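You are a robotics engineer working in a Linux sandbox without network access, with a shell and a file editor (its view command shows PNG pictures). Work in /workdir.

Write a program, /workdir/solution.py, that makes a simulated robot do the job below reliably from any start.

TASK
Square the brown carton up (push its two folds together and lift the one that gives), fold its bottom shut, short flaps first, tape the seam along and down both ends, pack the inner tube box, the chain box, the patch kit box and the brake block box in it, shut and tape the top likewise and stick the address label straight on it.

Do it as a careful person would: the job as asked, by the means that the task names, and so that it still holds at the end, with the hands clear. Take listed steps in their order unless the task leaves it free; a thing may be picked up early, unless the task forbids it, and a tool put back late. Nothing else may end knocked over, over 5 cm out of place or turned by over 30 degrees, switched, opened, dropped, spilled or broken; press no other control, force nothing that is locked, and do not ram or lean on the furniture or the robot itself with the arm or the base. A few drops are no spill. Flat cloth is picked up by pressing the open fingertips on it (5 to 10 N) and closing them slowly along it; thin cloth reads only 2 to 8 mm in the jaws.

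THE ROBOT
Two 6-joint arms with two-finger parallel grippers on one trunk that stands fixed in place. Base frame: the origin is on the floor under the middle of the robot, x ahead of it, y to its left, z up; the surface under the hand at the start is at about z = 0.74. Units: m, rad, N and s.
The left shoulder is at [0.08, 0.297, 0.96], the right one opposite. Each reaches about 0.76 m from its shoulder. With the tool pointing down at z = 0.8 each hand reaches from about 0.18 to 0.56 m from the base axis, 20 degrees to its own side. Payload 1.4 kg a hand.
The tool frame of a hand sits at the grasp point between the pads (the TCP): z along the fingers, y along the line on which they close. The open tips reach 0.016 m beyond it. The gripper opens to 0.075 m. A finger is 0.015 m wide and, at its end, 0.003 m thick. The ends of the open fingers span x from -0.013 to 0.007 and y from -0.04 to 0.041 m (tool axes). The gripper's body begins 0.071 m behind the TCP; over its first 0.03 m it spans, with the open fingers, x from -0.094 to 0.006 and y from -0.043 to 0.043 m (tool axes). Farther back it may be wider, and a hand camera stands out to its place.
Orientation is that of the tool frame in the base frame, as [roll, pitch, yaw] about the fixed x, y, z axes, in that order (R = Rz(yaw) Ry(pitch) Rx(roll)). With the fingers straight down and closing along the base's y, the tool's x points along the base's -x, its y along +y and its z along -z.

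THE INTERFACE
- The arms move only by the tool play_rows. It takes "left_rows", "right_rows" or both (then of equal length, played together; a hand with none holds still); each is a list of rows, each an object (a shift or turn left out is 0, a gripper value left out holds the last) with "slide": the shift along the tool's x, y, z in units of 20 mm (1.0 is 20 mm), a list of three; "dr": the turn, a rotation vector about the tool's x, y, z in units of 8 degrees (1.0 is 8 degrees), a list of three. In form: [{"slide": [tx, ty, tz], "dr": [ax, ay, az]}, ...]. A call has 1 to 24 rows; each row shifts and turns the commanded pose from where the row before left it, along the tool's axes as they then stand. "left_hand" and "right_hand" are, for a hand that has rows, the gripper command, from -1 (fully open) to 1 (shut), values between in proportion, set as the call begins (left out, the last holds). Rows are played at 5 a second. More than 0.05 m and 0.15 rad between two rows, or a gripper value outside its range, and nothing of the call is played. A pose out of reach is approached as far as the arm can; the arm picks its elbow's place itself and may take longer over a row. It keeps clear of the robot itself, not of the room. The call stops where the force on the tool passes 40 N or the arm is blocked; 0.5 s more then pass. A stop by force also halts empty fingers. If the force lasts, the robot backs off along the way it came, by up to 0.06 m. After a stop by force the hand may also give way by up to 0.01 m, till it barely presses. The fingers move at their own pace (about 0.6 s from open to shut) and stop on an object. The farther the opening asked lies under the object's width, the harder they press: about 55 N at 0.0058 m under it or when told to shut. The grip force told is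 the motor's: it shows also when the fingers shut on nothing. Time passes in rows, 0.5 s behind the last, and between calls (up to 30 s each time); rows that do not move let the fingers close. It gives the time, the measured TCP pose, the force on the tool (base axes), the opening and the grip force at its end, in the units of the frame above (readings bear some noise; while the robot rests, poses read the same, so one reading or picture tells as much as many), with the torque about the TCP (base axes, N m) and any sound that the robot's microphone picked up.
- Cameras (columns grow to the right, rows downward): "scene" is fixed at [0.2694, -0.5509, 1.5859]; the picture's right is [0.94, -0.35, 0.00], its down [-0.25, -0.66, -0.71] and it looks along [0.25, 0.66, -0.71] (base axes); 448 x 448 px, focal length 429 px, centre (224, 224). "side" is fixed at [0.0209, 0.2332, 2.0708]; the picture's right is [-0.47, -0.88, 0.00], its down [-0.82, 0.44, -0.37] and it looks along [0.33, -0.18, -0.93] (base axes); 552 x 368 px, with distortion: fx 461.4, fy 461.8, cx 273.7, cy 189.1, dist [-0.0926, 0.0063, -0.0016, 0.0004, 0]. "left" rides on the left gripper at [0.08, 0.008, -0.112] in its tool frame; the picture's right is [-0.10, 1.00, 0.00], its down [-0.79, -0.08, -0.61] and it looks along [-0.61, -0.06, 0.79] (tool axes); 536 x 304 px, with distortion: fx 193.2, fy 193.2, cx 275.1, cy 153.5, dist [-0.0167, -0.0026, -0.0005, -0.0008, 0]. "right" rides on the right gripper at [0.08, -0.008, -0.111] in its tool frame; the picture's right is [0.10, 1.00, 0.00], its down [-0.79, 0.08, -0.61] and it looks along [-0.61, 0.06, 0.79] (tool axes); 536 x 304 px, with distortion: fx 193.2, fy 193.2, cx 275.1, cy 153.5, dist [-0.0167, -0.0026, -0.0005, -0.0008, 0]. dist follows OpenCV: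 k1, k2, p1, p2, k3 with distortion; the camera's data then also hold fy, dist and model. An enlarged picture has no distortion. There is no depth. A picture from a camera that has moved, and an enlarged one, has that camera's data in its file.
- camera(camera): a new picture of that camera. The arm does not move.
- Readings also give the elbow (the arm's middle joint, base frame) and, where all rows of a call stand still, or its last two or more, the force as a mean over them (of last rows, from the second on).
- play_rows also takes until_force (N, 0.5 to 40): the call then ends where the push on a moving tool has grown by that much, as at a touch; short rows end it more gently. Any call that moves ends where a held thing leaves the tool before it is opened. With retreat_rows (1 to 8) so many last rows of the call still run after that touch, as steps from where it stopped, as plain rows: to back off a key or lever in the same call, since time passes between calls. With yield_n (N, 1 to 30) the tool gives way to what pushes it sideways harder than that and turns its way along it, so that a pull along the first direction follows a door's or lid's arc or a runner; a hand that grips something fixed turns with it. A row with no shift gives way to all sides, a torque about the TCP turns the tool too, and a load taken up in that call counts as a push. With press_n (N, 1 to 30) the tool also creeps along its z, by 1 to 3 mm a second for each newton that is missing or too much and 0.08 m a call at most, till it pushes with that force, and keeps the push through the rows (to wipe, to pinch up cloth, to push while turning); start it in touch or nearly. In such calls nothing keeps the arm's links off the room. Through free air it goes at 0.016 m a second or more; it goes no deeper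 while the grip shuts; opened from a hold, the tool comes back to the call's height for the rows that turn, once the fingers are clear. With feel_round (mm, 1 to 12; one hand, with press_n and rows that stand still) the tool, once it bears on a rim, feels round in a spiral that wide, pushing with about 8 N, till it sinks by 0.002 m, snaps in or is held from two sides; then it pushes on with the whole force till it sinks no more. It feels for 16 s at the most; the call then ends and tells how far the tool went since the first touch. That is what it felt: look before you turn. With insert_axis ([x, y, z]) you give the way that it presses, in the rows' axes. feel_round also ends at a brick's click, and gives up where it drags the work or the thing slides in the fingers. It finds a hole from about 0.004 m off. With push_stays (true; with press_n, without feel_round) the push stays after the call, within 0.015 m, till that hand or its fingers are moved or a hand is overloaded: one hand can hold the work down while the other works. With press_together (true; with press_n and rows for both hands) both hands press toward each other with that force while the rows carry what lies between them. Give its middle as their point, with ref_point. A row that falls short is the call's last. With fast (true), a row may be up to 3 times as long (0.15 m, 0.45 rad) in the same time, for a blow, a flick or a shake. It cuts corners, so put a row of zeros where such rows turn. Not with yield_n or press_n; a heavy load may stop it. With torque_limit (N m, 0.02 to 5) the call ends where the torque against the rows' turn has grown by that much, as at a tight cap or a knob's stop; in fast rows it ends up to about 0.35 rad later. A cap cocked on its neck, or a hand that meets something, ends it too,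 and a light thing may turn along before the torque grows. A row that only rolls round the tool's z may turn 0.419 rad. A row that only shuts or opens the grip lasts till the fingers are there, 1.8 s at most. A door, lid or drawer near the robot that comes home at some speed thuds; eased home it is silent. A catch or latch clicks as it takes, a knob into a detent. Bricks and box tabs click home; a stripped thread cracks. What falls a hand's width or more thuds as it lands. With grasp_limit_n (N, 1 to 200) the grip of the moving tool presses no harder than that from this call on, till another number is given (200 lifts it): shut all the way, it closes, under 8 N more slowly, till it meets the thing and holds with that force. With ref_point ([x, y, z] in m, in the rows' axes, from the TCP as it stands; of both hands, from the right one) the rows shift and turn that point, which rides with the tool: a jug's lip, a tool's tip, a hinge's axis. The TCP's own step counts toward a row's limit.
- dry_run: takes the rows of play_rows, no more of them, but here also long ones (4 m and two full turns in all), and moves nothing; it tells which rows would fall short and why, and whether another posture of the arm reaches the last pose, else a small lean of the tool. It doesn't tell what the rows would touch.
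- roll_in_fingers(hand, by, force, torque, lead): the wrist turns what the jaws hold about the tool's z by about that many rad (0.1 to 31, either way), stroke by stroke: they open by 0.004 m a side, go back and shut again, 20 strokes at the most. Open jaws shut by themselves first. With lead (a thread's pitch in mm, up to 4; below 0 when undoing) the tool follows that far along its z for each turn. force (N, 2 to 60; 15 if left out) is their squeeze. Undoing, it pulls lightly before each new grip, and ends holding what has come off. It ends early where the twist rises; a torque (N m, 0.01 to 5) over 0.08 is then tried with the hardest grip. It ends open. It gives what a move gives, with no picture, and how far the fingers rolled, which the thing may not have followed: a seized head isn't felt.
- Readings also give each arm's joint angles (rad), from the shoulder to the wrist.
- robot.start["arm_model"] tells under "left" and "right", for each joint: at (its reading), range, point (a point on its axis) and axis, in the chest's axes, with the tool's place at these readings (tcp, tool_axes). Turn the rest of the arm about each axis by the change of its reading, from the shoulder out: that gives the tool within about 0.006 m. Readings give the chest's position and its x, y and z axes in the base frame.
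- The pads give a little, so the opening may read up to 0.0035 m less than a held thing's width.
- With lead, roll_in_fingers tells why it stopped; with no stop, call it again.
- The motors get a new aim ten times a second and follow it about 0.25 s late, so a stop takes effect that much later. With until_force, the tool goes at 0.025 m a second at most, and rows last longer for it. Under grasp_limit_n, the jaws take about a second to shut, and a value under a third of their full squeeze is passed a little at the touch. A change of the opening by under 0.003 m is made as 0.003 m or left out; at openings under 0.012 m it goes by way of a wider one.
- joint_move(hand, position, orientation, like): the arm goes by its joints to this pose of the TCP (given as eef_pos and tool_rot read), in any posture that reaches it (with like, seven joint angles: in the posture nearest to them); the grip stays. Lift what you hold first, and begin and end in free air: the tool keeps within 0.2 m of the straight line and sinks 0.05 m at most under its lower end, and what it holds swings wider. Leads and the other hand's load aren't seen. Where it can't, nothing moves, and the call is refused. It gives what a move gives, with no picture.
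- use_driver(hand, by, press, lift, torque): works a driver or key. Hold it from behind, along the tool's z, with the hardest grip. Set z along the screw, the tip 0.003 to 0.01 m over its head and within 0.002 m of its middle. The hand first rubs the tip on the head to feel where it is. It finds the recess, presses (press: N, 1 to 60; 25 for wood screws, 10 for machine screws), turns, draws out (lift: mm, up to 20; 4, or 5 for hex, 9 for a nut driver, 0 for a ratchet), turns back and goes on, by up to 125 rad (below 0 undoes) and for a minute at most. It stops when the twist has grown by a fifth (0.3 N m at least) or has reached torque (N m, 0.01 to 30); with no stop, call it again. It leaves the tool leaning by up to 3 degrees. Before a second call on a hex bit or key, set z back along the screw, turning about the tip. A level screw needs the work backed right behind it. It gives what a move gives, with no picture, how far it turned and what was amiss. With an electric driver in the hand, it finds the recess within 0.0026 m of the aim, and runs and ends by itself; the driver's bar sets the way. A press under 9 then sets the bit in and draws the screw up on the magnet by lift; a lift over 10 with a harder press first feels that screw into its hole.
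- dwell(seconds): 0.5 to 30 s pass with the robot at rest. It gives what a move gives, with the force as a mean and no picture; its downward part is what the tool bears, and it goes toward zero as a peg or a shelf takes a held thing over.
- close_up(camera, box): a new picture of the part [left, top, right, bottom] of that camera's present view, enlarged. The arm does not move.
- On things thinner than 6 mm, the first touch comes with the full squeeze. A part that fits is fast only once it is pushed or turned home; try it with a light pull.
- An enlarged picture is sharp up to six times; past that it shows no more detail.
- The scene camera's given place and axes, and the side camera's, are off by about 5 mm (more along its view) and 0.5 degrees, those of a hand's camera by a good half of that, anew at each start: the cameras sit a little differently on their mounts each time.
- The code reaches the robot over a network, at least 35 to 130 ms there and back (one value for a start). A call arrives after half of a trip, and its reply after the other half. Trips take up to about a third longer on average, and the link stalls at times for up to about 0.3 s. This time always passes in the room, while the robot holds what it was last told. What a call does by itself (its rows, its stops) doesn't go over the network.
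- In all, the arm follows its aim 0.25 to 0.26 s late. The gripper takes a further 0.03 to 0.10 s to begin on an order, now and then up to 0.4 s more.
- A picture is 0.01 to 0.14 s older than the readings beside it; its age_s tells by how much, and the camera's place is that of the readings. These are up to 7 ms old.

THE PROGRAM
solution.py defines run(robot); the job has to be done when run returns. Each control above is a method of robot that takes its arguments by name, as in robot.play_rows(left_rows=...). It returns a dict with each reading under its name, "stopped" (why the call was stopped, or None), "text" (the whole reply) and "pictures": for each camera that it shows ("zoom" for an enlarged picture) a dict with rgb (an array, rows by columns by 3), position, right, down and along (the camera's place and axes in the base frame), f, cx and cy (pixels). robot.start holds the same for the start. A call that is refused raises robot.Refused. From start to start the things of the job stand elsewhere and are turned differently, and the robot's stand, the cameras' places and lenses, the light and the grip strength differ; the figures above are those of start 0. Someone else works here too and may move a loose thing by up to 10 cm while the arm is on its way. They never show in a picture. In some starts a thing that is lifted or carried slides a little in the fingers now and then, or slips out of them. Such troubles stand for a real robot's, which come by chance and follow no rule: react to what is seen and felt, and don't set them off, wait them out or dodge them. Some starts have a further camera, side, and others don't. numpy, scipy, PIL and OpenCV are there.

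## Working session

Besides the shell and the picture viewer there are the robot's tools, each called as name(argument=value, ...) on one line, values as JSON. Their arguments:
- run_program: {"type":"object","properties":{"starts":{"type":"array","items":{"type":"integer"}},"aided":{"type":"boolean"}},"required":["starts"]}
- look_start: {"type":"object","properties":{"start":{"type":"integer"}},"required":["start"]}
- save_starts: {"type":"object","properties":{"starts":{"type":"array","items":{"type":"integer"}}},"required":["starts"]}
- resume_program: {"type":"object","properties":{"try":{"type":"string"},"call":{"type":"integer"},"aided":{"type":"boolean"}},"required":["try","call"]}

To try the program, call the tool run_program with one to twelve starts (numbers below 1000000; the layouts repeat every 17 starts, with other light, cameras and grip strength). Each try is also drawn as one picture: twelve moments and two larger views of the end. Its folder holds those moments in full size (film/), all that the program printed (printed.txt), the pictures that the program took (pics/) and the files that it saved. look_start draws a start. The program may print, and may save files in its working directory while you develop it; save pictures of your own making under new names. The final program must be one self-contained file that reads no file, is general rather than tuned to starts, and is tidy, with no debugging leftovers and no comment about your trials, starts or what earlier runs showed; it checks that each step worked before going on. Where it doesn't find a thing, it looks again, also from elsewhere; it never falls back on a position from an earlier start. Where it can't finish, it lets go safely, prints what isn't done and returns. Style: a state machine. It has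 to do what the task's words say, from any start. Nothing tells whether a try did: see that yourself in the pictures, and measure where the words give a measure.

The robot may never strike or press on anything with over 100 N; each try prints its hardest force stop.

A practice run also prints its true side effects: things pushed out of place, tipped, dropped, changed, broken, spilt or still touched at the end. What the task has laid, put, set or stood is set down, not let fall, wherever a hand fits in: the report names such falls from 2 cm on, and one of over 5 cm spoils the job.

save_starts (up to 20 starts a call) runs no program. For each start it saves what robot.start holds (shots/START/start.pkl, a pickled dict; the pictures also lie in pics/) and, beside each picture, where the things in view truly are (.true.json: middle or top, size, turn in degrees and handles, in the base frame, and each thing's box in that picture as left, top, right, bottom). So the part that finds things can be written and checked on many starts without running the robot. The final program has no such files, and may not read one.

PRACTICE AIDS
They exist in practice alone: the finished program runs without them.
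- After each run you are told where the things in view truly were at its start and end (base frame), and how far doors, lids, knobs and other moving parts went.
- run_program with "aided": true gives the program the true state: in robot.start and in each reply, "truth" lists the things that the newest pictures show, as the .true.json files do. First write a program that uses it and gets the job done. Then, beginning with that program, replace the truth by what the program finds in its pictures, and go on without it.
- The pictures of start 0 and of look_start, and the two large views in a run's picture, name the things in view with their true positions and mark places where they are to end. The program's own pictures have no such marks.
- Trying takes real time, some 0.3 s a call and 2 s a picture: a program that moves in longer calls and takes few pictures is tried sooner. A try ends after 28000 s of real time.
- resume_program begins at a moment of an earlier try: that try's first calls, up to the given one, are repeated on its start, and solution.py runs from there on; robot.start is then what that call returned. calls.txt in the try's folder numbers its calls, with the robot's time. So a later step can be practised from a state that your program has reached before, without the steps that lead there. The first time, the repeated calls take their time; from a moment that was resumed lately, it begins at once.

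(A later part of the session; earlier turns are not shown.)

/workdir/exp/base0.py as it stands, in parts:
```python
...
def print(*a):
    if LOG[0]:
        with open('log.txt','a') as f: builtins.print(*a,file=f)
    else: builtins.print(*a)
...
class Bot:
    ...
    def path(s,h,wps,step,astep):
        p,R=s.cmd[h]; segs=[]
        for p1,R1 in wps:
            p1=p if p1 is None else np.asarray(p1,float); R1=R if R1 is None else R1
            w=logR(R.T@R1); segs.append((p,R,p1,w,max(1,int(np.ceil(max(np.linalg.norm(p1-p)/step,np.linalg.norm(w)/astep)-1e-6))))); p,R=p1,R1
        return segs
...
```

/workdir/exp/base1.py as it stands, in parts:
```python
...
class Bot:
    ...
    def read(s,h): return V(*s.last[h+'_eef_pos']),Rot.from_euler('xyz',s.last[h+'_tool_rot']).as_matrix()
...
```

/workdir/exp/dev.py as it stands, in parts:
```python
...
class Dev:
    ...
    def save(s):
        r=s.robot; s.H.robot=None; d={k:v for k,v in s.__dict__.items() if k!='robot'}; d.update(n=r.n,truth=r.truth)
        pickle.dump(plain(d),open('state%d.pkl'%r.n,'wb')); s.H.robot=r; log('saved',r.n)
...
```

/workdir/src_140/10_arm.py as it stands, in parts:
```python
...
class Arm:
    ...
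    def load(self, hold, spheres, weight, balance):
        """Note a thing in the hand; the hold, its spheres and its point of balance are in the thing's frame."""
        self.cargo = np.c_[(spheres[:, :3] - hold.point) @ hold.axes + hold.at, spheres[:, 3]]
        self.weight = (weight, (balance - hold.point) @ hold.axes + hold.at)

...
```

```bash
cd /workdir && grep -n "def look_round" -A42 src/55_eyes.py; grep -n "def seek" -A30 src/55_eyes.py | head -50; grep -n "def retrieve_gun" -A42 src/60_steps.py
```

```text
329:    def look_round(self, point, blocks, count):
330-        """Pictures of what lies round a point, from several places by each hand that is free; it ends raised."""
331-        hands, pictures = self.hands, []
332-        hands.travel(hands.right, hands.right.raised(), blocks)
333-        for arm in [arm for arm in hands.arms if not arm.aim.force.any()]:
334-            for i, aim in enumerate(self.viewpoints(arm, point, blocks, count)):
335-                pictures += [self.shoot_from(arm, aim, blocks)] + [self.close_up(point, 0.3) for _ in range(i % 4 == 0)]
336-            hands.travel(arm, arm.raised(), blocks)
337-        return pictures + [self.shoot()]
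338-
339-    def glance(self, point, radius):
340-        """Pictures of what lies round a point, by the cameras that have it in view from where they are."""
341-        pictures = [self.close_up(point, radius)]
342-        for arm in self.hands.arms:
343-            lens = moved(self.cameras[arm].mount, ORIGIN, Block(*arm.measured()[:3]))
344-            x, y, z = (point - lens.centre) @ lens.axes
345-            if max(abs(x) - 1.4 * z, abs(y) - 0.8 * z) < radius / 3:
346-                pictures.append(self.shoot(arm))
347-        return pictures
348-
349-    def sight(self, name, guesses, pictures, reach=NEARBY):
350-        others = self.world.screens(name, *['carton'] * (name == 'label'))
351-        if name == 'carton':
352-            return locate_carton(guesses, pictures, others, reach)
353-        if name == 'gun':
354-            return locate_gun(guesses, pictures, others, reach)
355-        return locate(LOOKS[name], guesses, pictures, others, ON_TABLE, reach)
356-
357-    def find(self, name, *expected):
358-        """Find a thing near where it is expected or was last seen, without moving; a surprise takes more proof."""
359-        guesses = expected or [self.world.things[name]]
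360-        sighting = self.sight(name, guesses,
361-                              self.glance(guesses[0].centre, 0.28 if name in ('carton', 'gun') else 0.17))
362-        surprise = min(apart(guess, sighting.thing) for guess in guesses)
363-        if not sighting.trusted(0.25 if surprise > (0.03 if name == 'gun' else 0.008) else 0.08,
364-                                0.15 if surprise > 0.03 and name == 'carton' else 0.6):
365-            raise Trouble(f'the {name} is not to be seen')
366-        self.world.things[name] = sighting.thing
367-        return sighting.thing
368-
369-    def confirm(self, expected, within=0.025):
370-        """Find the carton after work that should have left it in its place."""
371-        carton = self.find('carton', expected)
412:    def seek(self, name, guesses, pictures, reach=NEARBY):
413-        """Find a thing in these pictures; failing that, look from high up where it was, then all over the table."""
414-        sighting, last = pictures and self.sight(name, guesses, pictures, reach), guesses[0].centre
415-        elsewhere = [WORKSPACE + way * LEFT for way in (0.3, -0.25, -0.5)]
416-        for point in [last] + sorted(elsewhere, key=lambda point: norm(point - last)):
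417-            if not (sighting and sighting.trusted()):
418-                pictures = self.look_round(vec(*point[:2], TABLE + 0.1),
419-                                           self.world.everything() + [TABLE_TOP._replace(margin=0.15)], 3)
420-                sighting = self.sight(name, [nudged(guess, np.r_[(point - guess.centre)[:2], np.zeros(4)])
421-                                             for guess in guesses],
422-                                      pictures, reach + vec(0.12, 0.12, 0))
423-        if name == 'carton' and sighting.thing.upper_end() and not sighting.thing.is_shut():
424-            sighting = self.sight(name, [with_flaps_found(sighting.thing, pictures)], pictures)
425-        if not sighting.trusted():
426-            raise Trouble(f'the {name} is nowhere to be found')
427-        self.world.things[name] = sighting.thing
428-        return sighting.thing
429-
430:    def seek_gun(self):
431-        """Find the gun, whichever way up it lies; a find far from where it was takes another look."""
432-        for _ in range(3):
433-            last = self.world.things['gun']
434-            gun = self.seek('gun', [rolled(last, roll) for roll in GUN_RESTS], [], TUMBLED)
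435-            if norm(gun.centre - last.centre) < 0.05:
436-                break
437-        return gun
438-
439-
260:    def retrieve_gun(self):
261-        """Find the gun and get it ready to be gripped anew; if the left hand holds the seam, it goes on doing so."""
262-        if self.seam:
263-            self.hands.move({self.left: self.seam}, step=0.008)
264-        self.let_go([self.right])
265-        gun = self.eyes.seek_gun()
266-        if gun_costs(self.world, self.right, gun, holds_on(gun)).min() >= TIGHT:
267-            return self.fetch_gun
268-        if roll_of(gun):
269-            return self.right_gun
270-        if TOP not in self.taped and not self.gun_is_ready():
271-            return self.lay_gun_ready
272-        return self.tape if self.seam else self.step_due()
273-
274-    def fetch_gun(self):
275-        """Draw the gun out from where the jaws cannot get at its handle."""
276-        hands, world, gun = self.hands, self.world, self.world.things['gun']
277-        arm, way, goal = best_of([gun_fetch_plan(world, self.right, gun)], 'fetch the gun')
278-        hands.travel(arm, way[0], world.everything(), 0)
279-        self.gun_home, world.things['gun'] = self.gun_home or gun, goal
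280-        hands.move({arm: way}, step=0.008)
281-        return self.retrieve_gun
282-
283-    def right_gun(self):
284-        """Roll the tumbled gun on by a quarter turn, less the bit that keeps the hand off the table."""
285-        hands, world, right = self.hands, self.world, self.right
286-        hold, poses = best_of([righting_plan(world, right, world.things['gun'])], 'right the gun')
287-        self.take_gun([hold], 0)
288-        way = [shifted(placed(self.held[right].hold, pose), 0.003 * UP) for pose in poses]
289-        hands.move({right: shifted(right.aim, 0.03 * UP)}, step=0.012)
290-        hands.travel(right, shifted(way[0], 0.03 * UP), world.everything())
291-        hands.move({right: way}, step=0.01)
292-        self.note_laid(right, poses[-1])
293-        hands.grip(right, hands.width(right) + 0.012)
294-        hands.move({right: backed_off(way[-1], 0.06)}, step=0.01)
295-        return self.retrieve_gun
296-
297-    def return_gun(self):
298-        if self.move_gun(self.gun_home) > 0.03:
299-            raise Trouble('the gun is not back in its place')
300-        self.gun_home = None
301-        return self.take_label
302-
```

```bash
cd /workdir && sed -n '100,114p;237,301p' runs/146_start192/log.txt | cut -c1-150; grep -n -i "stopped" runs/146_start192/calls.txt | cut -c1-200 | tail -5; tail -2 runs/146_start192/calls.txt | cut -c1-200
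```

```text
#1132 seek_gun gun [ 0.599 -0.439  0.788] 157 | off 182 rsrr 1.53/0.51 2s  
=== #1132 fetch_gun t=2297 cpu=123 
=== #1136 retrieve_gun t=2314 cpu=124 
#1157 seek_gun gun [ 0.602 -0.445  0.788] 160 | off 306 rsrr 0.16/0.18 2s  
   #1168 stopped in row 22 (right hand): the force on the tool passed its limit at 43 N (the readings are from after the stop); the commanded pose is 
#1175 seek_gun gun [ 0.621 -0.455  0.788] 154 | off 415 rsrr 0.63/0.44 2s  
#1193 seek_gun gun [ 0.602 -0.443  0.788] 159 | off 372 rsrr 0.26/0.08 2s  
#1210 seek_gun gun [ 0.612 -0.443  0.788] 157 | off 183 rsrr 1.51/0.51 2s  
=== #1210 fetch_gun t=2482 cpu=134 
=== #1215 retrieve_gun t=2502 cpu=135 
#1238 seek_gun gun [ 0.618 -0.45   0.788] 159 | off 310 rsrr 0.08/0.22 2s  
   #1249 stopped in row 22 (right hand): the force on the tool passed its limit at 43 N (the readings are from after the stop); the commanded pose is 
#1256 seek_gun gun [ 0.636 -0.459  0.788] 154 | off 430 rsrr 0.56/0.45 2s  
#1274 seek_gun gun [ 0.62  -0.45   0.788] 160 | off 384 rsrr 0.22/0.13 2s  
#1304 seek_gun gun [0.598 0.205 0.769] -13 | off 479 lsll 0.00/3.09 3s  
#2339 take_stock inner tube box [0.325 0.159 0.761] -46 | off 1 lslr 3.58/0.03 0s -6 +3 +0 yaw+0.0 
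#2339 take_stock chain box [0.317 0.287 0.755] 25 | off 0 lslr 2.73/0.32 1s -7 +5 +0 yaw+0.3 <<<<9
#2339 take_stock patch kit box [0.44  0.124 0.752] -42 | off 0 lslr 3.72/0.39 1s -6 +2 +0 yaw+0.3 
#2339 take_stock brake block box [0.464 0.217 0.755] -113 | off 0 lslr 3.92/0.10 0s -5 +4 +0 yaw+0.6 
=== #2339 retrieve_gun t=5280 cpu=353 
#2341 seek_gun gun [ 0.789 -0.706  0.769] -53 | off 0 s 0.00/0.00 0s  
#2357 seek_gun gun [ 0.7   -0.532  0.788] 145 | off 592 rsrr 0.82/0.22 3s  
#2374 seek_gun gun [ 0.635 -0.52   0.785] 141 | off 225 rsrr 2.54/0.94 3s  
#2390 seek_gun gun [ 0.63  -0.516  0.785] 137 | off 175 rsrr 1.09/0.64 2s  
=== #2390 fetch_gun t=5406 cpu=363 
=== #2394 retrieve_gun t=5424 cpu=364 
#2413 seek_gun gun [ 0.639 -0.514  0.788] 156 | off 306 rsrr 0.70/0.45 2s  
#2429 seek_gun gun [ 0.681 -0.497  0.769] 172 | off 580 rsrr 0.84/0.09 2s  
#2446 seek_gun gun [ 0.667 -0.52   0.769] 134 | off 92 rsrr 4.58/2.36 2s  
=== #2446 fetch_gun t=5542 cpu=373 
=== #2450 retrieve_gun t=5560 cpu=373 
#2470 seek_gun gun [ 0.491 -0.475  0.788] 138 | off 208 rsrr 2.36/0.35 2s  
=== #2470 fetch_gun t=5604 cpu=376 
=== #2475 retrieve_gun t=5624 cpu=377 
#2507 seek_gun gun [ 0.489 -0.481  0.788] 136 | off 303 lslr 0.54/0.36 2s  
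#2523 seek_gun gun [ 0.494 -0.489  0.788] 137 | off 258 rsrr 2.16/0.16 2s  
#2541 seek_gun gun [ 0.491 -0.482  0.788] 137 | off 181 rsrr 1.86/0.11 2s  
=== #2541 fetch_gun t=5776 cpu=385 
=== #2546 retrieve_gun t=5796 cpu=386 
#2578 seek_gun gun [ 0.485 -0.484  0.788] 131 | off 299 lslr 1.17/0.27 3s  
#2596 seek_gun gun [ 0.492 -0.488  0.785] 130 | off 175 rsrr 1.65/0.29 3s  
=== #2596 fetch_gun t=5912 cpu=395 
=== #2600 retrieve_gun t=5930 cpu=396 
#2633 seek_gun gun [ 0.488 -0.48   0.788] 144 | off 293 lsll 1.61/0.47 4s  
#2651 seek_gun gun [ 0.476 -0.471  0.788] 131 | off 190 rsrr 1.61/0.54 2s  
=== #2651 fetch_gun t=6052 cpu=407 
=== #2655 retrieve_gun t=6069 cpu=407 
#2689 seek_gun gun [ 0.511 -0.518  0.788] 134 | off 351 lsll 1.49/0.24 3s  
#2706 seek_gun gun [ 0.502 -0.504  0.788] 134 | off 186 rsrr 2.14/0.34 2s  
=== #2706 fetch_gun t=6185 cpu=415 
=== #2710 retrieve_gun t=6202 cpu=416 
#2728 seek_gun gun [ 0.524 -0.54   0.788] 132 | off 338 rsrr 0.49/0.16 2s  
#2745 seek_gun gun [ 0.518 -0.526  0.788] 136 | off 184 rsrr 1.82/0.26 2s  
=== #2745 fetch_gun t=6282 cpu=421 
=== #2749 retrieve_gun t=6299 cpu=422 
#2769 seek_gun gun [ 0.508 -0.54   0.788] 119 | off 305 rsrr 1.05/0.11 2s  
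#2785 seek_gun gun [ 0.508 -0.541  0.788] 118 | off 180 rsrr 1.89/0.09 2s  
=== #2785 fetch_gun t=6379 cpu=428 
=== #2789 retrieve_gun t=6396 cpu=428 
#2809 seek_gun gun [ 0.487 -0.549  0.788] 107 | off 289 rsrr 1.31/0.08 2s  
#2825 seek_gun gun [ 0.487 -0.551  0.788] 107 | off 179 rsrr 1.72/0.07 3s  
=== #2825 fetch_gun t=6476 cpu=435 
=== #2829 retrieve_gun t=6493 cpu=435 
#2847 seek_gun gun [ 0.465 -0.55   0.769] 90 | off 153 rsrr 2.43/0.37 3s  
#2864 seek_gun gun [ 0.478 -0.548  0.788] 95 | off 183 rsrr 2.35/0.12 3s  
=== #2864 fetch_gun t=6573 cpu=442 
=== #2868 retrieve_gun t=6590 cpu=443 
#2886 seek_gun gun [ 0.473 -0.548  0.788] 91 | off 299 rsrr 1.21/0.08 2s  
#2903 seek_gun gun [ 0.469 -0.548  0.788] 92 | off 179 rsrr 2.16/0.13 2s  
=== #2903 fetch_gun t=6668 cpu=448 
=== #2907 retrieve_gun t=6685 cpu=449 
#2925 seek_gun gun [ 0.388 -0.512  0.769] 52 | off 374 rsrr 5.43/0.36 2s  
#2942 seek_gun gun [ 0.389 -0.513  0.769] 53 | off 315 rsrr 3.95/0.59 2s  
=== #2942 right_gun t=6764 cpu=454 
#2951 take_gun gun [ 0.396 -0.499  0.769] 55 | off 18 sr 0.03/0.04 0s +11 +13 +2 yaw+0.6 <<<<18
PRINT right_gun: the gun is not to be seen
TROUBLE the gun is not to be seen #2951 ['right_gun:2562', 'take_gun:2512', 'approach:3452', 'approach:2413', 'find:2201']
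l [0.263 0.301 1.191] err [-2  1 -2] dq [-0.  -0.1  0.   0.5 -0.2  0.3] F [-0.8 -0.2  0.6] w 0.0452
r [ 0.333 -0.56   0.838] err [ 2  0 -1] dq [-0.  -0.6  0.5 -0.  -0.7  0.6] F [-0.1 -0.2  2.2] w 0.0553
=== end #2951
2950 6780.0 s close_up
2951 6780.1 s camera
```

```bash
cd /workdir && grep -n "def viewpoints" -A32 src/55_eyes.py; grep -n "def shoot_from" -A8 src/55_eyes.py; grep -n "def travel" -A28 src/40_motion.py
```

```text
239:    def viewpoints(self, arm, point, blocks, count, direction=-UP):
240-        """Aims from which a hand's camera looks at a point, as unlike each other as can be."""
241-        lens = self.cameras[arm].mount
242-        index, across, distance = grid(np.arange(len(ATTITUDES)), (-0.45, 0, 0.45), (0.25, 0.33))
243-        sight = unit(np.outer(across, AHEAD) + vec(0, -0.3, 1)) @ lens.axes.T
244-        aims = Aim(point, ATTITUDES[index], lens.centre + distance[:, None] * sight)
245-        aims = pick(aims, dot(aims.axes, sight[:, None]) @ unit(direction) > 0.72)
246-        blocks = [block._replace(margin=block.margin + 0.01) for block in blocks]
247-        q, cost = posture_costs(arm, Stage(aims, blocks, 0, self.hands.spheres_of_other(arm)))
248-        cost += np.maximum(0.27 - arm.chain(q).position[:, 0], 0) * 50
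249-        q, chosen = q[cost < min(cost.min() + 0.5, TIGHT)], [arm.solve(arm.aim)]
250-        for _ in range(min(count, len(q))):
251-            chosen.append(q[np.argmax(np.min([norm((q - other) * LEVERS) for other in chosen], 0))])
252-        for i in range(1, len(chosen)):
253-            chosen[i:] = sorted(chosen[i:], key=lambda other: np.abs(other - chosen[i - 1]).max())
254-        return [arm.aim_of(q) for q in chosen[1:]]
255-
256-    def shoot_from(self, arm, aim, blocks):
257-        """A picture by a hand's camera from an aim, or from as near to it as the arm gets."""
258-        with suppress(Trouble):
259-            self.hands.travel(arm, aim, blocks)
260-        return self.shoot(arm)
261-
262-    def calibrate(self, carton, pictures):
263-        """Find how the arms and cameras are off, from pictures of a carton that lay still; give its pose."""
264-        def model(x):
265-            for arm, part in zip(self.hands.arms, x[6:24].reshape(2, 9)):
266-                taught = arm.joints(vec(0.35, 0.2 * arm.side, 0.85), DOWN)
267-                arm.offset = part[:6]
268-                arm.shift = part[6:] + arm.chain(taught).position - arm.chain(taught + arm.offset).position
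269-            for camera, part in zip(self.cameras.values(), x[24:].reshape(3, 6)):
270-                camera.error = part
271-            for picture in pictures:
256:    def shoot_from(self, arm, aim, blocks):
257-        """A picture by a hand's camera from an aim, or from as near to it as the arm gets."""
258-        with suppress(Trouble):
259-            self.hands.travel(arm, aim, blocks)
260-        return self.shoot(arm)
261-
262-    def calibrate(self, carton, pictures):
263-        """Find how the arms and cameras are off, from pictures of a carton that lay still; give its pose."""
264-        def model(x):
211:    def travel(self, arm, goal, blocks, opening=None):
212-        """Take one arm through free air to an aim; the jaws narrow before it sets out, or widen when it is there."""
213-        if opening is not None and opening < arm.opening:
214-            self.grip(arm, opening)
215-        try:
216-            self.follow_route(arm, goal, blocks)
217-        except Crowded:
218-            self.follow_route(arm, goal, blocks)
219-        if opening is not None and opening > arm.opening:
220-            self.grip(arm, opening)
221-
222-
```

```bash
cd /workdir && sed -n '1158,1176p' runs/146_start192/calls.txt | tr '\n' ';'; echo; grep "#1168" runs/146_start192/log.txt | cut -c1-500; ls runs/146_start192/pics | wc -l; ls runs/146_start192/pics | head -4; grep -n "WORKSPACE =" src/*.py; grep -n "WALL\|plaster" src/*.py | head -8; python3 - <<'E'
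import glob,json
for f in sorted(glob.glob('runs/146_start192/pics/*right.json'))[:1]:
    print(f, open(f).read()[:400])
E
```

```text
1158 2365.2 s play_rows;1159 2368.0 s play_rows;1160 2368.8 s joint_move;1161 2368.9 s camera;1162 2369.0 s close_up;1163 2371.5 s play_rows;1164 2372.3 s joint_move;1165 2372.4 s camera;1166 2378.3 s play_rows;1167 2383.8 s play_rows;1168 2389.5 s play_rows;1169 2390.3 s joint_move;1170 2391.2 s joint_move;1171 2391.2 s camera;1172 2396.7 s play_rows;1173 2398.5 s play_rows;1174 2399.3 s joint_move;1175 2399.4 s camera;1176 2406.7 s play_rows;
   #1168 stopped in row 22 (right hand): the force on the tool passed its limit at 43 N (the readings are from after the stop); the commanded pose is now the measured one []
1350
1001_right.json
1001_right.png
1007_right.json
1007_right.png
src/55_eyes.py:46:WORKSPACE = vec(0.42, -0.05, TABLE)
src/35_holds.py:358:WALL_RUN, WALL_DEPTH = LENGTH / 2 + BOARD + ROLLER_RADIUS, 0.045
src/35_holds.py:360:TAPE_BEFORE = (-WALL_RUN - 0.02, -WALL_DEPTH, 79, 0, 0)
src/35_holds.py:361:TAPE_UP = [(-WALL_RUN, -WALL_DEPTH, 79, 0, 0), (-WALL_RUN, -WALL_DEPTH, 79, 4, 0), (-WALL_RUN, -0.02, 79, 4, 0)]
src/35_holds.py:362:TAPE_CLIMB = [(-WALL_RUN + 0.8 * rise, rise - 0.003, 79, 2.5, 0) for rise in np.arange(0, 0.035, 0.006)]
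src/35_holds.py:364:TAPE_BACK = [(-0.015, 0.035, 92, 0, 0), (-WALL_RUN - 0.02, 0.035, 79, 0, 0)]
src/35_holds.py:365:TAPE_OFF = [(WALL_RUN + 0.012, -0.05, 42, 0, 0), (WALL_RUN + 0.045, -0.02, 56, 0, 0),
src/35_holds.py:366:            (WALL_RUN + 0.05, 0.045, 60, 0, 0)]
src/35_holds.py:379:    return [(0.122, 0.0085, slope, 0, -1), (WALL_RUN + beyond, 0.003, slope, 0, 0),
runs/146_start192/pics/1001_right.json {"position": [0.2111, -0.4142, 1.0921], "right": [0.3104, -0.9502, 0.0278], "down": [-0.8732, -0.2967, -0.3866], "along": [0.3757, 0.0957, -0.9219], "f": 193.2, "cx": 275.1, "cy": 153.5, "fy": 193.2, "dist": [-0.0167, -0.0026, -0.0005, -0.0008, 0], "model": "radial", "age_s": 0.042}
```

View /workdir/runs/146_start192/film.png

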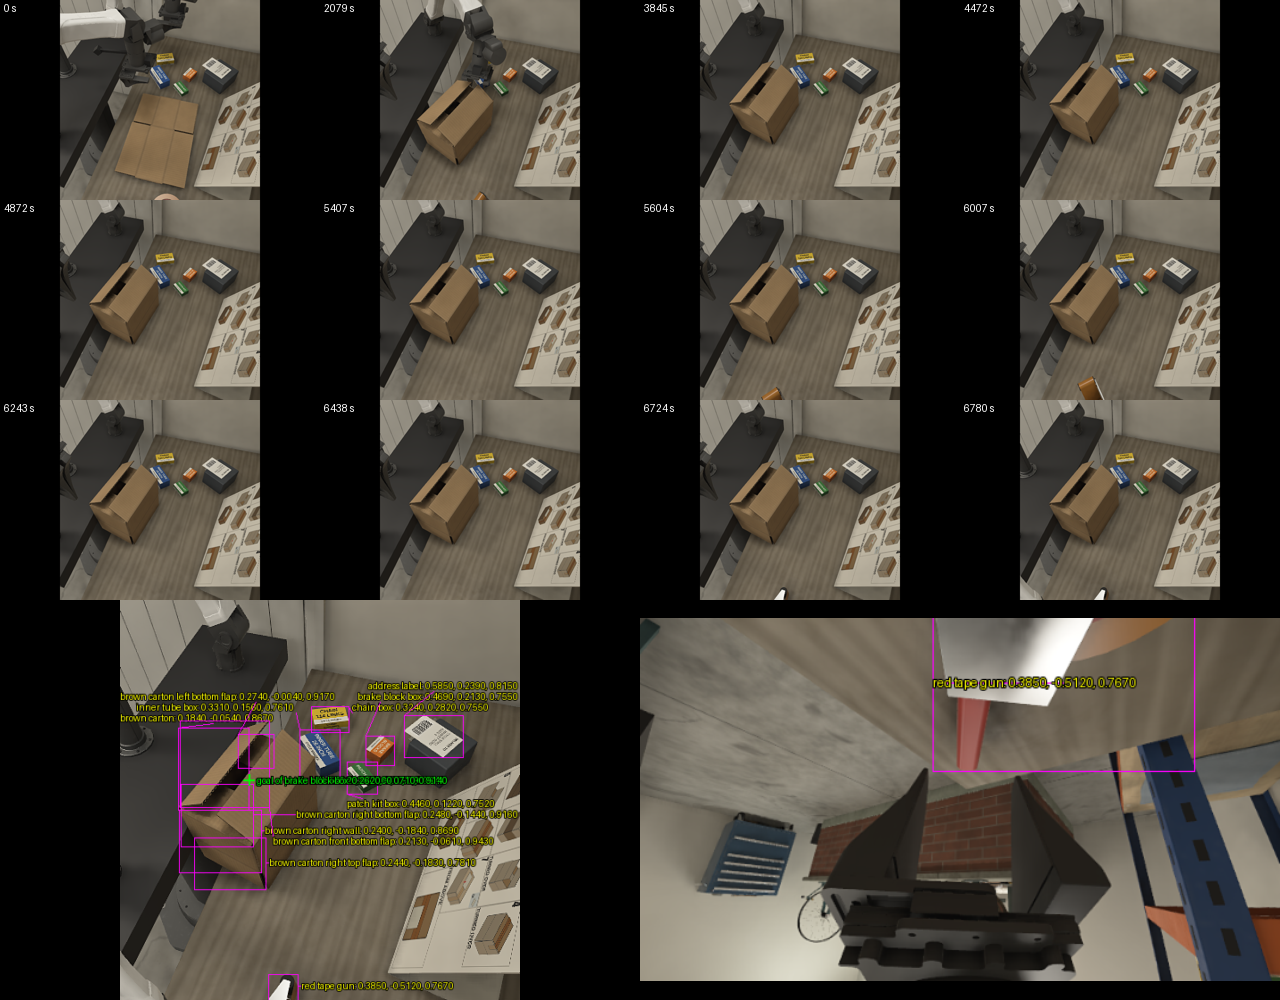

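```bash
cd /workdir && python3 - <<'E'
import glob,json,os
from PIL import Image
ims=[]
for n in list(range(1136,1180))+list(range(1240,1258)):
    f=f'runs/146_start192/pics/{n}_right.json'
    if os.path.exists(f):
        d=json.load(open(f)); print(n,d['position'],d['along'])
    f=f'runs/146_start192/pics/{n}_scene.png'
    if os.path.exists(f): ims.append((n,Image.open(f).convert('RGB')))
print([n for n,_ in ims])
W=Image.new('RGB',(448*len(ims),448))
for i,(n,im) in enumerate(ims): W.paste(im,(448*i,0))
W.save('view/c.png')
E
grep -n "def follow_route" -A40 src/40_motion.py; grep -n "^def route" -A45 src/30_plan.py
```

```text
1141 [0.4066, -0.5249, 1.0876] [0.2666, 0.2885, -0.9196]
1145 [0.2102, -0.3173, 1.0825] [0.4555, -0.1003, -0.8845]
1150 [0.1972, -0.2842, 1.1083] [0.6767, 0.1884, -0.7117]
1158 [0.455, -0.5507, 1.0863] [0.3446, 0.0403, -0.9379]
1162 [0.2349, -0.4225, 1.0698] [0.5334, -0.1183, -0.8375]
1167 [0.2132, -0.5018, 1.0842] [0.4001, -0.2067, -0.8929]
1175 [0.4773, -0.4832, 1.0606] [0.7594, -0.1419, -0.635]
1179 [0.4926, -0.3307, 1.036] [0.4263, -0.7702, -0.4745]
1240 [0.2355, -0.4235, 1.0703] [0.5345, -0.1154, -0.8372]
1245 [0.2126, -0.5024, 1.084] [0.399, -0.1973, -0.8954]
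1253 [0.4877, -0.4882, 1.0609] [0.7561, -0.1377, -0.6397]
1257 [0.5049, -0.3363, 1.0379] [0.4291, -0.7694, -0.4732]
[1137, 1155, 1171, 1249]
198:    def follow_route(self, arm, goal, blocks):
199-        if norm((arm.sent - arm.read - arm.load_torque(arm.read) / STIFFNESS) * LEVERS) > 0.018:
200-            self.hold_still(arm)
201-        q, path = arm.solve(arm.aim), []
202-        for stop in self.route(arm, goal, blocks):
203-            count = int(np.ceil(np.abs(stop - q).max() / 0.17 + 1e-9))
204-            path += [arm.aim_of(q + (stop - q) * k / count) for k in range(1, count + 1)]
205-            q = stop
206-        if norm(arm.command_for(goal) - arm.command_for(arm.aim)) > 1e-4:
207-            self.move({arm: path[:-1] + [goal]}, step=0.04)
208-            self.command(arm, arm.sent)
209-            self.caution = 0.0
210-
211-    def travel(self, arm, goal, blocks, opening=None):
212-        """Take one arm through free air to an aim; the jaws narrow before it sets out, or widen when it is there."""
213-        if opening is not None and opening < arm.opening:
214-            self.grip(arm, opening)
215-        try:
216-            self.follow_route(arm, goal, blocks)
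217-        except Crowded:
218-            self.follow_route(arm, goal, blocks)
219-        if opening is not None and opening > arm.opening:
220-            self.grip(arm, opening)
221-
222-
```

View /workdir/view/c.png

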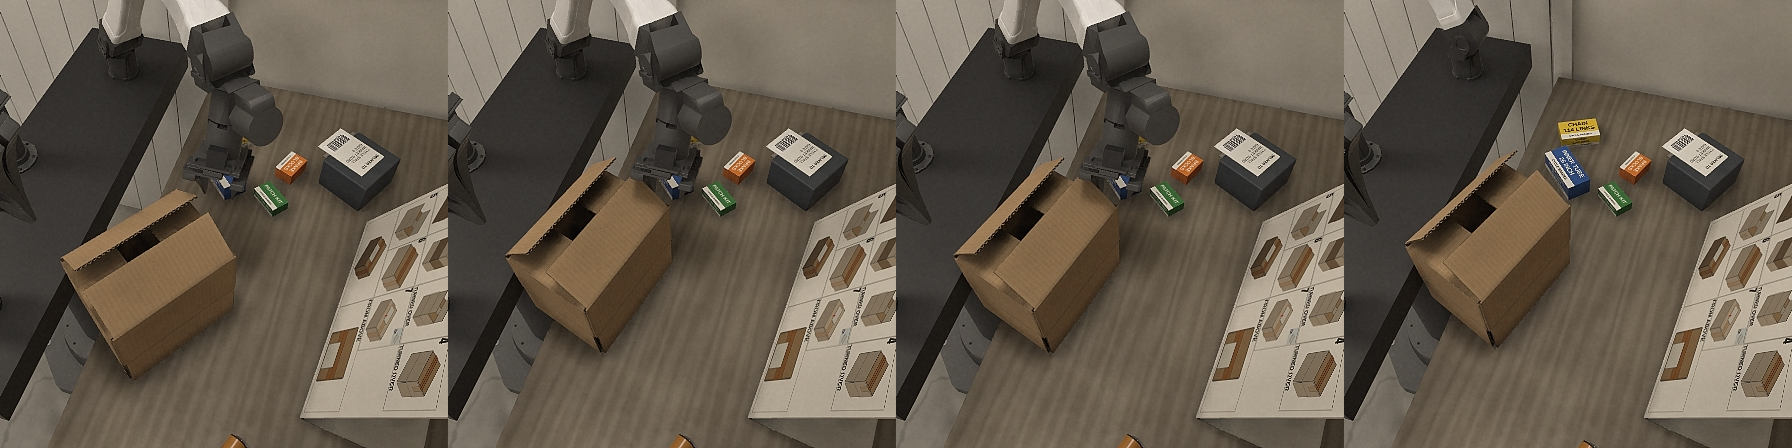

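```bash
cd /workdir && python3 - <<'E'
import glob,os
from PIL import Image,ImageDraw
ns=sorted(int(os.path.basename(f).split('_')[0]) for f in glob.glob('runs/146_start192/pics/*_scene.png'))
ns=[n for n in ns if n<=1137][-10:]
W=Image.new('RGB',(320*5,640))
for i,n in enumerate(ns):
    im=Image.open(glob.glob(f'runs/146_start192/pics/*{n}_scene.png')[0] if n>999 else f'runs/146_start192/pics/{n:03d}_scene.png').convert('RGB').resize((320,320)); ImageDraw.Draw(im).text((5,5),str(n),fill='yellow'); W.paste(im,(320*(i%5),320*(i//5)))
W.save('view/c.png')
E
sed -n '84,100p' runs/146_start192/log.txt | cut -c1-130; grep -n "def route" -A36 src/40_motion.py
```

```text
=== #932 retrieve_gun t=1824 cpu=95 
#955 seek_gun gun [ 0.554 -0.428  0.788] 159 | off 324 rsrr 0.78/0.21 2s  
#972 seek_gun gun [ 0.553 -0.427  0.788] 160 | off 179 rsrr 1.65/0.25 2s  
=== #972 fetch_gun t=1917 cpu=100 
=== #976 retrieve_gun t=1933 cpu=101 
#998 seek_gun gun [ 0.568 -0.434  0.788] 158 | off 318 rsrr 0.32/0.14 2s  
#1014 seek_gun gun [ 0.572 -0.434  0.788] 159 | off 180 rsrr 1.31/0.21 2s  
=== #1014 fetch_gun t=2016 cpu=106 
=== #1018 retrieve_gun t=2033 cpu=106 
#1040 seek_gun gun [ 0.582 -0.439  0.788] 161 | off 312 rsrr 0.31/0.15 2s  
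#1056 seek_gun gun [ 0.588 -0.442  0.788] 160 | off 181 rsrr 1.45/0.17 2s  
=== #1056 fetch_gun t=2116 cpu=112 
=== #1060 retrieve_gun t=2133 cpu=112 
#1081 seek_gun gun [ 0.609 -0.449  0.788] 159 | off 324 rsrr 0.21/0.26 2s  
#1099 seek_gun gun [ 0.616 -0.454  0.788] 154 | off 412 rsrr 0.53/0.55 2s  
#1115 seek_gun gun [ 0.591 -0.438  0.788] 159 | off 366 rsrr 0.37/0.10 2s  
#1132 seek_gun gun [ 0.599 -0.439  0.788] 157 | off 182 rsrr 1.53/0.51 2s  
187:    def route(self, arm, goal, blocks):
188-        """The joint vectors that lead to an aim; added caution is given up where it leaves no way."""
189-        others = self.spheres_of_other(arm)
190-        with suppress(Trouble):
191-            if room_of(arm, arm.solve(goal), arm.command_for(goal), [], others) > -0.008:
192-                return find_route(arm, arm.solve(arm.aim), arm.solve(goal), blocks, others)
193-        if self.caution < 0.001:
194-            raise Trouble(f'the {arm.name} arm has no free way')
195-        self.caution -= 0.006
196-        return self.route(arm, goal, blocks)
197-
198-    def follow_route(self, arm, goal, blocks):
199-        if norm((arm.sent - arm.read - arm.load_torque(arm.read) / STIFFNESS) * LEVERS) > 0.018:
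200-            self.hold_still(arm)
201-        q, path = arm.solve(arm.aim), []
202-        for stop in self.route(arm, goal, blocks):
203-            count = int(np.ceil(np.abs(stop - q).max() / 0.17 + 1e-9))
204-            path += [arm.aim_of(q + (stop - q) * k / count) for k in range(1, count + 1)]
205-            q = stop
206-        if norm(arm.command_for(goal) - arm.command_for(arm.aim)) > 1e-4:
207-            self.move({arm: path[:-1] + [goal]}, step=0.04)
208-            self.command(arm, arm.sent)
209-            self.caution = 0.0
210-
211-    def travel(self, arm, goal, blocks, opening=None):
212-        """Take one arm through free air to an aim; the jaws narrow before it sets out, or widen when it is there."""
213-        if opening is not None and opening < arm.opening:
214-            self.grip(arm, opening)
215-        try:
216-            self.follow_route(arm, goal, blocks)
217-        except Crowded:
218-            self.follow_route(arm, goal, blocks)
219-        if opening is not None and opening > arm.opening:
220-            self.grip(arm, opening)
221-
222-
```

View /workdir/view/c.png

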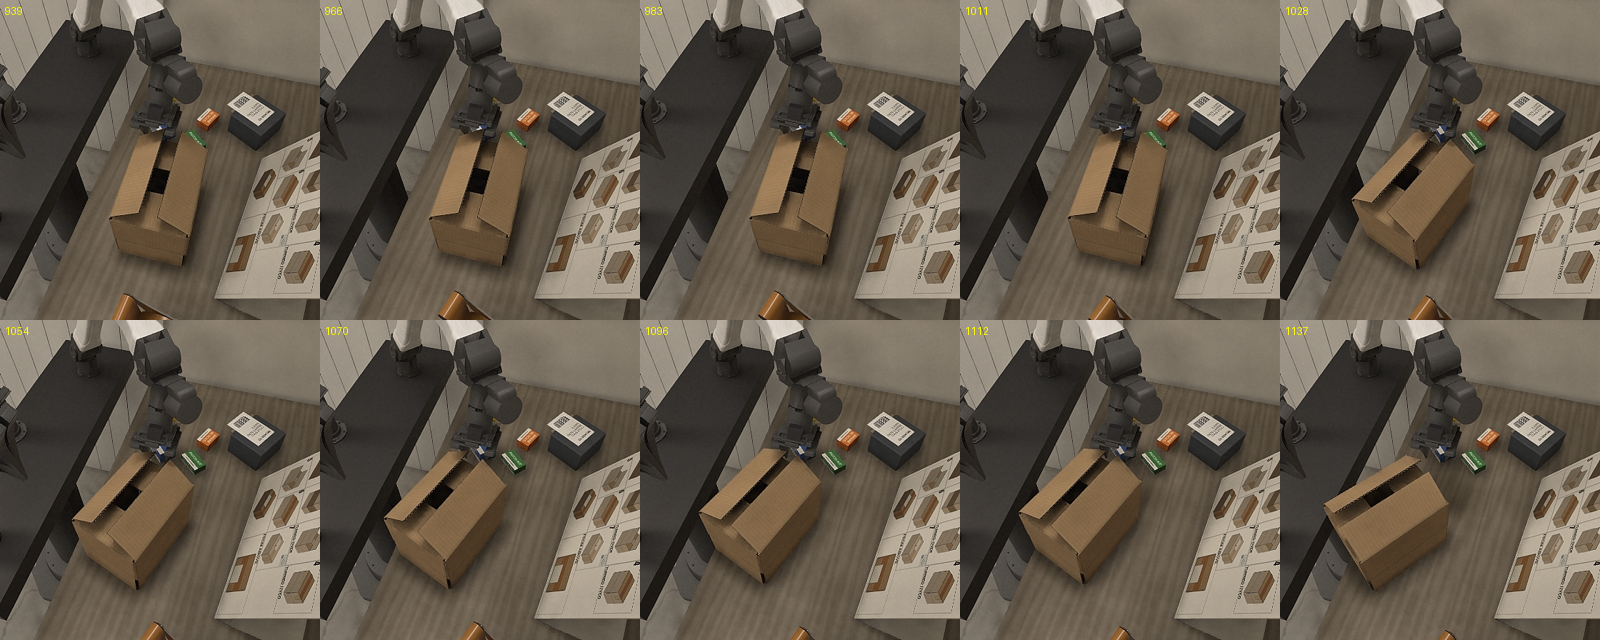

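```bash
cd /workdir && python3 - <<'E'
import json,os
from PIL import Image
ims=[]
for n in list(range(1180,1190))+list(range(1258,1270)):
    f=f'runs/146_start192/pics/{n}_right.json'
    if os.path.exists(f):
        d=json.load(open(f)); print(n,d['position'],d['along'],d['down']); ims.append(Image.open(f[:-4]+'png').convert('RGB'))
W=Image.new('RGB',(536*len(ims),304))
for i,im in enumerate(ims): W.paste(im,(536*i,0))
W.save('view/c.png')
E
grep -n "def hold_seam" -A62 src/60_steps.py; grep -n "def confirm" -A10 src/55_eyes.py; grep -n "class World" -A45 src/*.py | cut -d- -f2- | cut -c1-130
```

```text
1184 [0.5652, -0.2454, 1.0968] [0.3385, -0.2096, -0.9173] [-0.4029, 0.8486, -0.3427]
1262 [0.5759, -0.2509, 1.0976] [0.3434, -0.2064, -0.9162] [-0.3999, 0.8506, -0.3414]
584:    def hold_seam(self):
585-        """Press both long flaps down with the left jaws, which take the first one over from the right."""
586-        hands, world, left, right = self.hands, self.world, self.left, self.right
587-        carton = world.carton
588-        taping = swept(with_gun(right, TAPING_HOLDS[3]), [roller_aim(TAPING_HOLDS[3], carton.lid(), *TAPE_OVER[-1])])
589-        way, openings = best_of([seam_plan(world, left, carton, hands.spheres_of_other(left), taping)], 'hold the seam')
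590-        hands.travel(left, way[0], world.everything(), openings[0])
591-        hands.settle(left)
592-        for i, (aim, opening) in enumerate(zip(way[1:], openings[1:])):
593-            if i == 4 and self.pinching.pop(right, None):
594-                hands.grip(right, 0.022)
595-                hands.move({right: slip_off_plan(world, right, carton, right.aim)[0]}, step=0.01)
596-            hands.move({left: aim}, step=0.008, grip={left: opening})
597-        shortfall = (left.measured(left.aim.at).point - left.aim.point)[2]
598-        if shortfall > 0.01 or not self.eyes.find('carton', carton.bent(range(4), 90)).is_shut():
599-            raise Trouble('the long flaps did not go down')
600-        self.seam = left.aim
601-        return self.tape
602-
603-    def rolling(self, *places):
604-        """The aims that put the gun's roller at places on the carton."""
605-        lid = self.world.carton.lid()
606-        lid = lid._replace(centre=lid.centre + self.track * lid.axes[:, 1])
607-        return [roller_aim(self.held[self.right].hold, lid, *place) for place in places]
608-
609-    def roll(self, places, shift=ZERO):
610-        """Take the roller through places, shifted in the lid's frame; give where in that frame it has come to."""
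611-        lid, right = self.world.carton.lid(), self.right
612-        self.hands.move({right: [shifted(aim, lid.axes @ shift, aim.force)
613-                                 for aim in self.rolling(*places)]}, step=0.007)
614-        return (right.measured(right.aim.at).point - lid.centre) @ lid.axes
615-
616-    def taping_slope(self):
617-        return best_of([taping_plan(self.world, *self.hands.arms, self.world.carton.lid(),
618-                                    [self.held[self.right].hold])],
619-                       'tape the seam')[1]
620-
621-    def start_tape(self, track):
622-        """Roll up the right end wall and along half of the seam; tell by the sound whether the tape took."""
623-        hands, self.track = self.hands, track
624-        hands.move({self.right: self.rolling(TAPE_BEFORE)}, step=0.012)
625-        hands.settle(self.right)
626-        hands.listen()
627-        wall = self.roll(TAPE_UP)[0]
628-        if abs(wall + WALL_RUN) > 0.015:
629-            raise Trouble('the roller did not meet the end wall')
630-        if 'rip' not in hands.listen():
631-            return False
632-        if not any(self.roll([place])[0] > wall + 0.016 for place in TAPE_CLIMB) or self.roll(TAPE_OVER)[0] < -0.04:
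633-            raise Trouble('the roller did not get over the edge')
634-        sounds = hands.listen()
635-        if 'rip' in sounds and 'snap' not in sounds:
636-            return True
637-        self.roll(TAPE_BACK)
638-        return False
639-
640-    def tape(self):
641-        """Take the gun and start the tape, while the left hand holds the seam."""
642-        hands, world, left, right = self.hands, self.world, self.left, self.right
643-        costs = vec(*[taping_plan(world, left, right, world.carton.lid(), [hold])[1] for hold in TAPING_HOLDS])
644-        askew = np.minimum(maximum_filter1d(costs, 3), TIGHT)   # a hold may come out like the one next to it
645-        self.take_gun(TAPING_HOLDS, costs + 0.1 * askew)
646-        gripped = self.held[right]
369:    def confirm(self, expected, within=0.025):
370-        """Find the carton after work that should have left it in its place."""
371-        carton = self.find('carton', expected)
372-        if apart(carton, expected) > within:
373-            raise Trouble('the carton did not stay in its place')
374-        return carton
375-
376-    def find_held(self, arm, name, hold, thing):
377-        """A hold as the pictures show it; of the gun, the hand's own camera tells best, unless it has slipped far."""
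378-        holds, others = [hold], self.world.screens()
379-        if name == 'gun':
src/20_things.py:226:class World:
227-    """Where the things on the table were last seen, by name; what is held, packed or stuck on is left out."""
228-
229-    def __init__(self):
230-        self.things = {}
231-        self.slots = dict(SLOTS)
232-        self.walls = []
233-        self.table_edge = None
234-
235-    @property
236-    def carton(self):
237-        return self.things['carton']
238-
239-    def changed(self, name, thing):
240-        """The world as it would be with one thing at another pose."""
241-        world = copy(self)
242-        world.things = {**self.things, name: thing}
243-        return world
244-
245-    def roll_over(self, name):
246-        """Note that a box lies on another of its long faces than was thought; it is then packed that way."""
247-        box, slot = self.things[name], self.slots[name]
248-        half, rise = box.half[[0, 2, 1]], (box.half[1] - box.half[2]) * UP
249-        self.things[name] = box._replace(centre=box.centre + rise, half=half)
250-        for other, above in self.slots.items():
251-            if above.centre[0] * slot.centre[0] > 0 and above.centre[2] > slot.centre[2]:
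252-                self.slots[other] = above._replace(centre=above.centre + 2 * rise)
253-        self.slots[name] = slot._replace(centre=slot.centre + rise, half=half)
254-
255-    def screens(self, *names):
256-        """What may hide these things from a camera."""
257-        return TRUNK + [block for name, thing in self.things.items() if name not in names
258-                        for block in blocks_of(name, thing)]
259-
260-    def all_but(self, *names):
261-        """The obstacles on and round the table, without these things."""
262-        return self.walls + self.screens(*names)
263-
264-    def clutter(self):
265-        return self.all_but('carton')
266-
267-    def around(self):
268-        return [TABLE_TOP] + self.clutter()
269-
270-    def everything(self):
271-        return [TABLE_TOP] + self.all_but()
```

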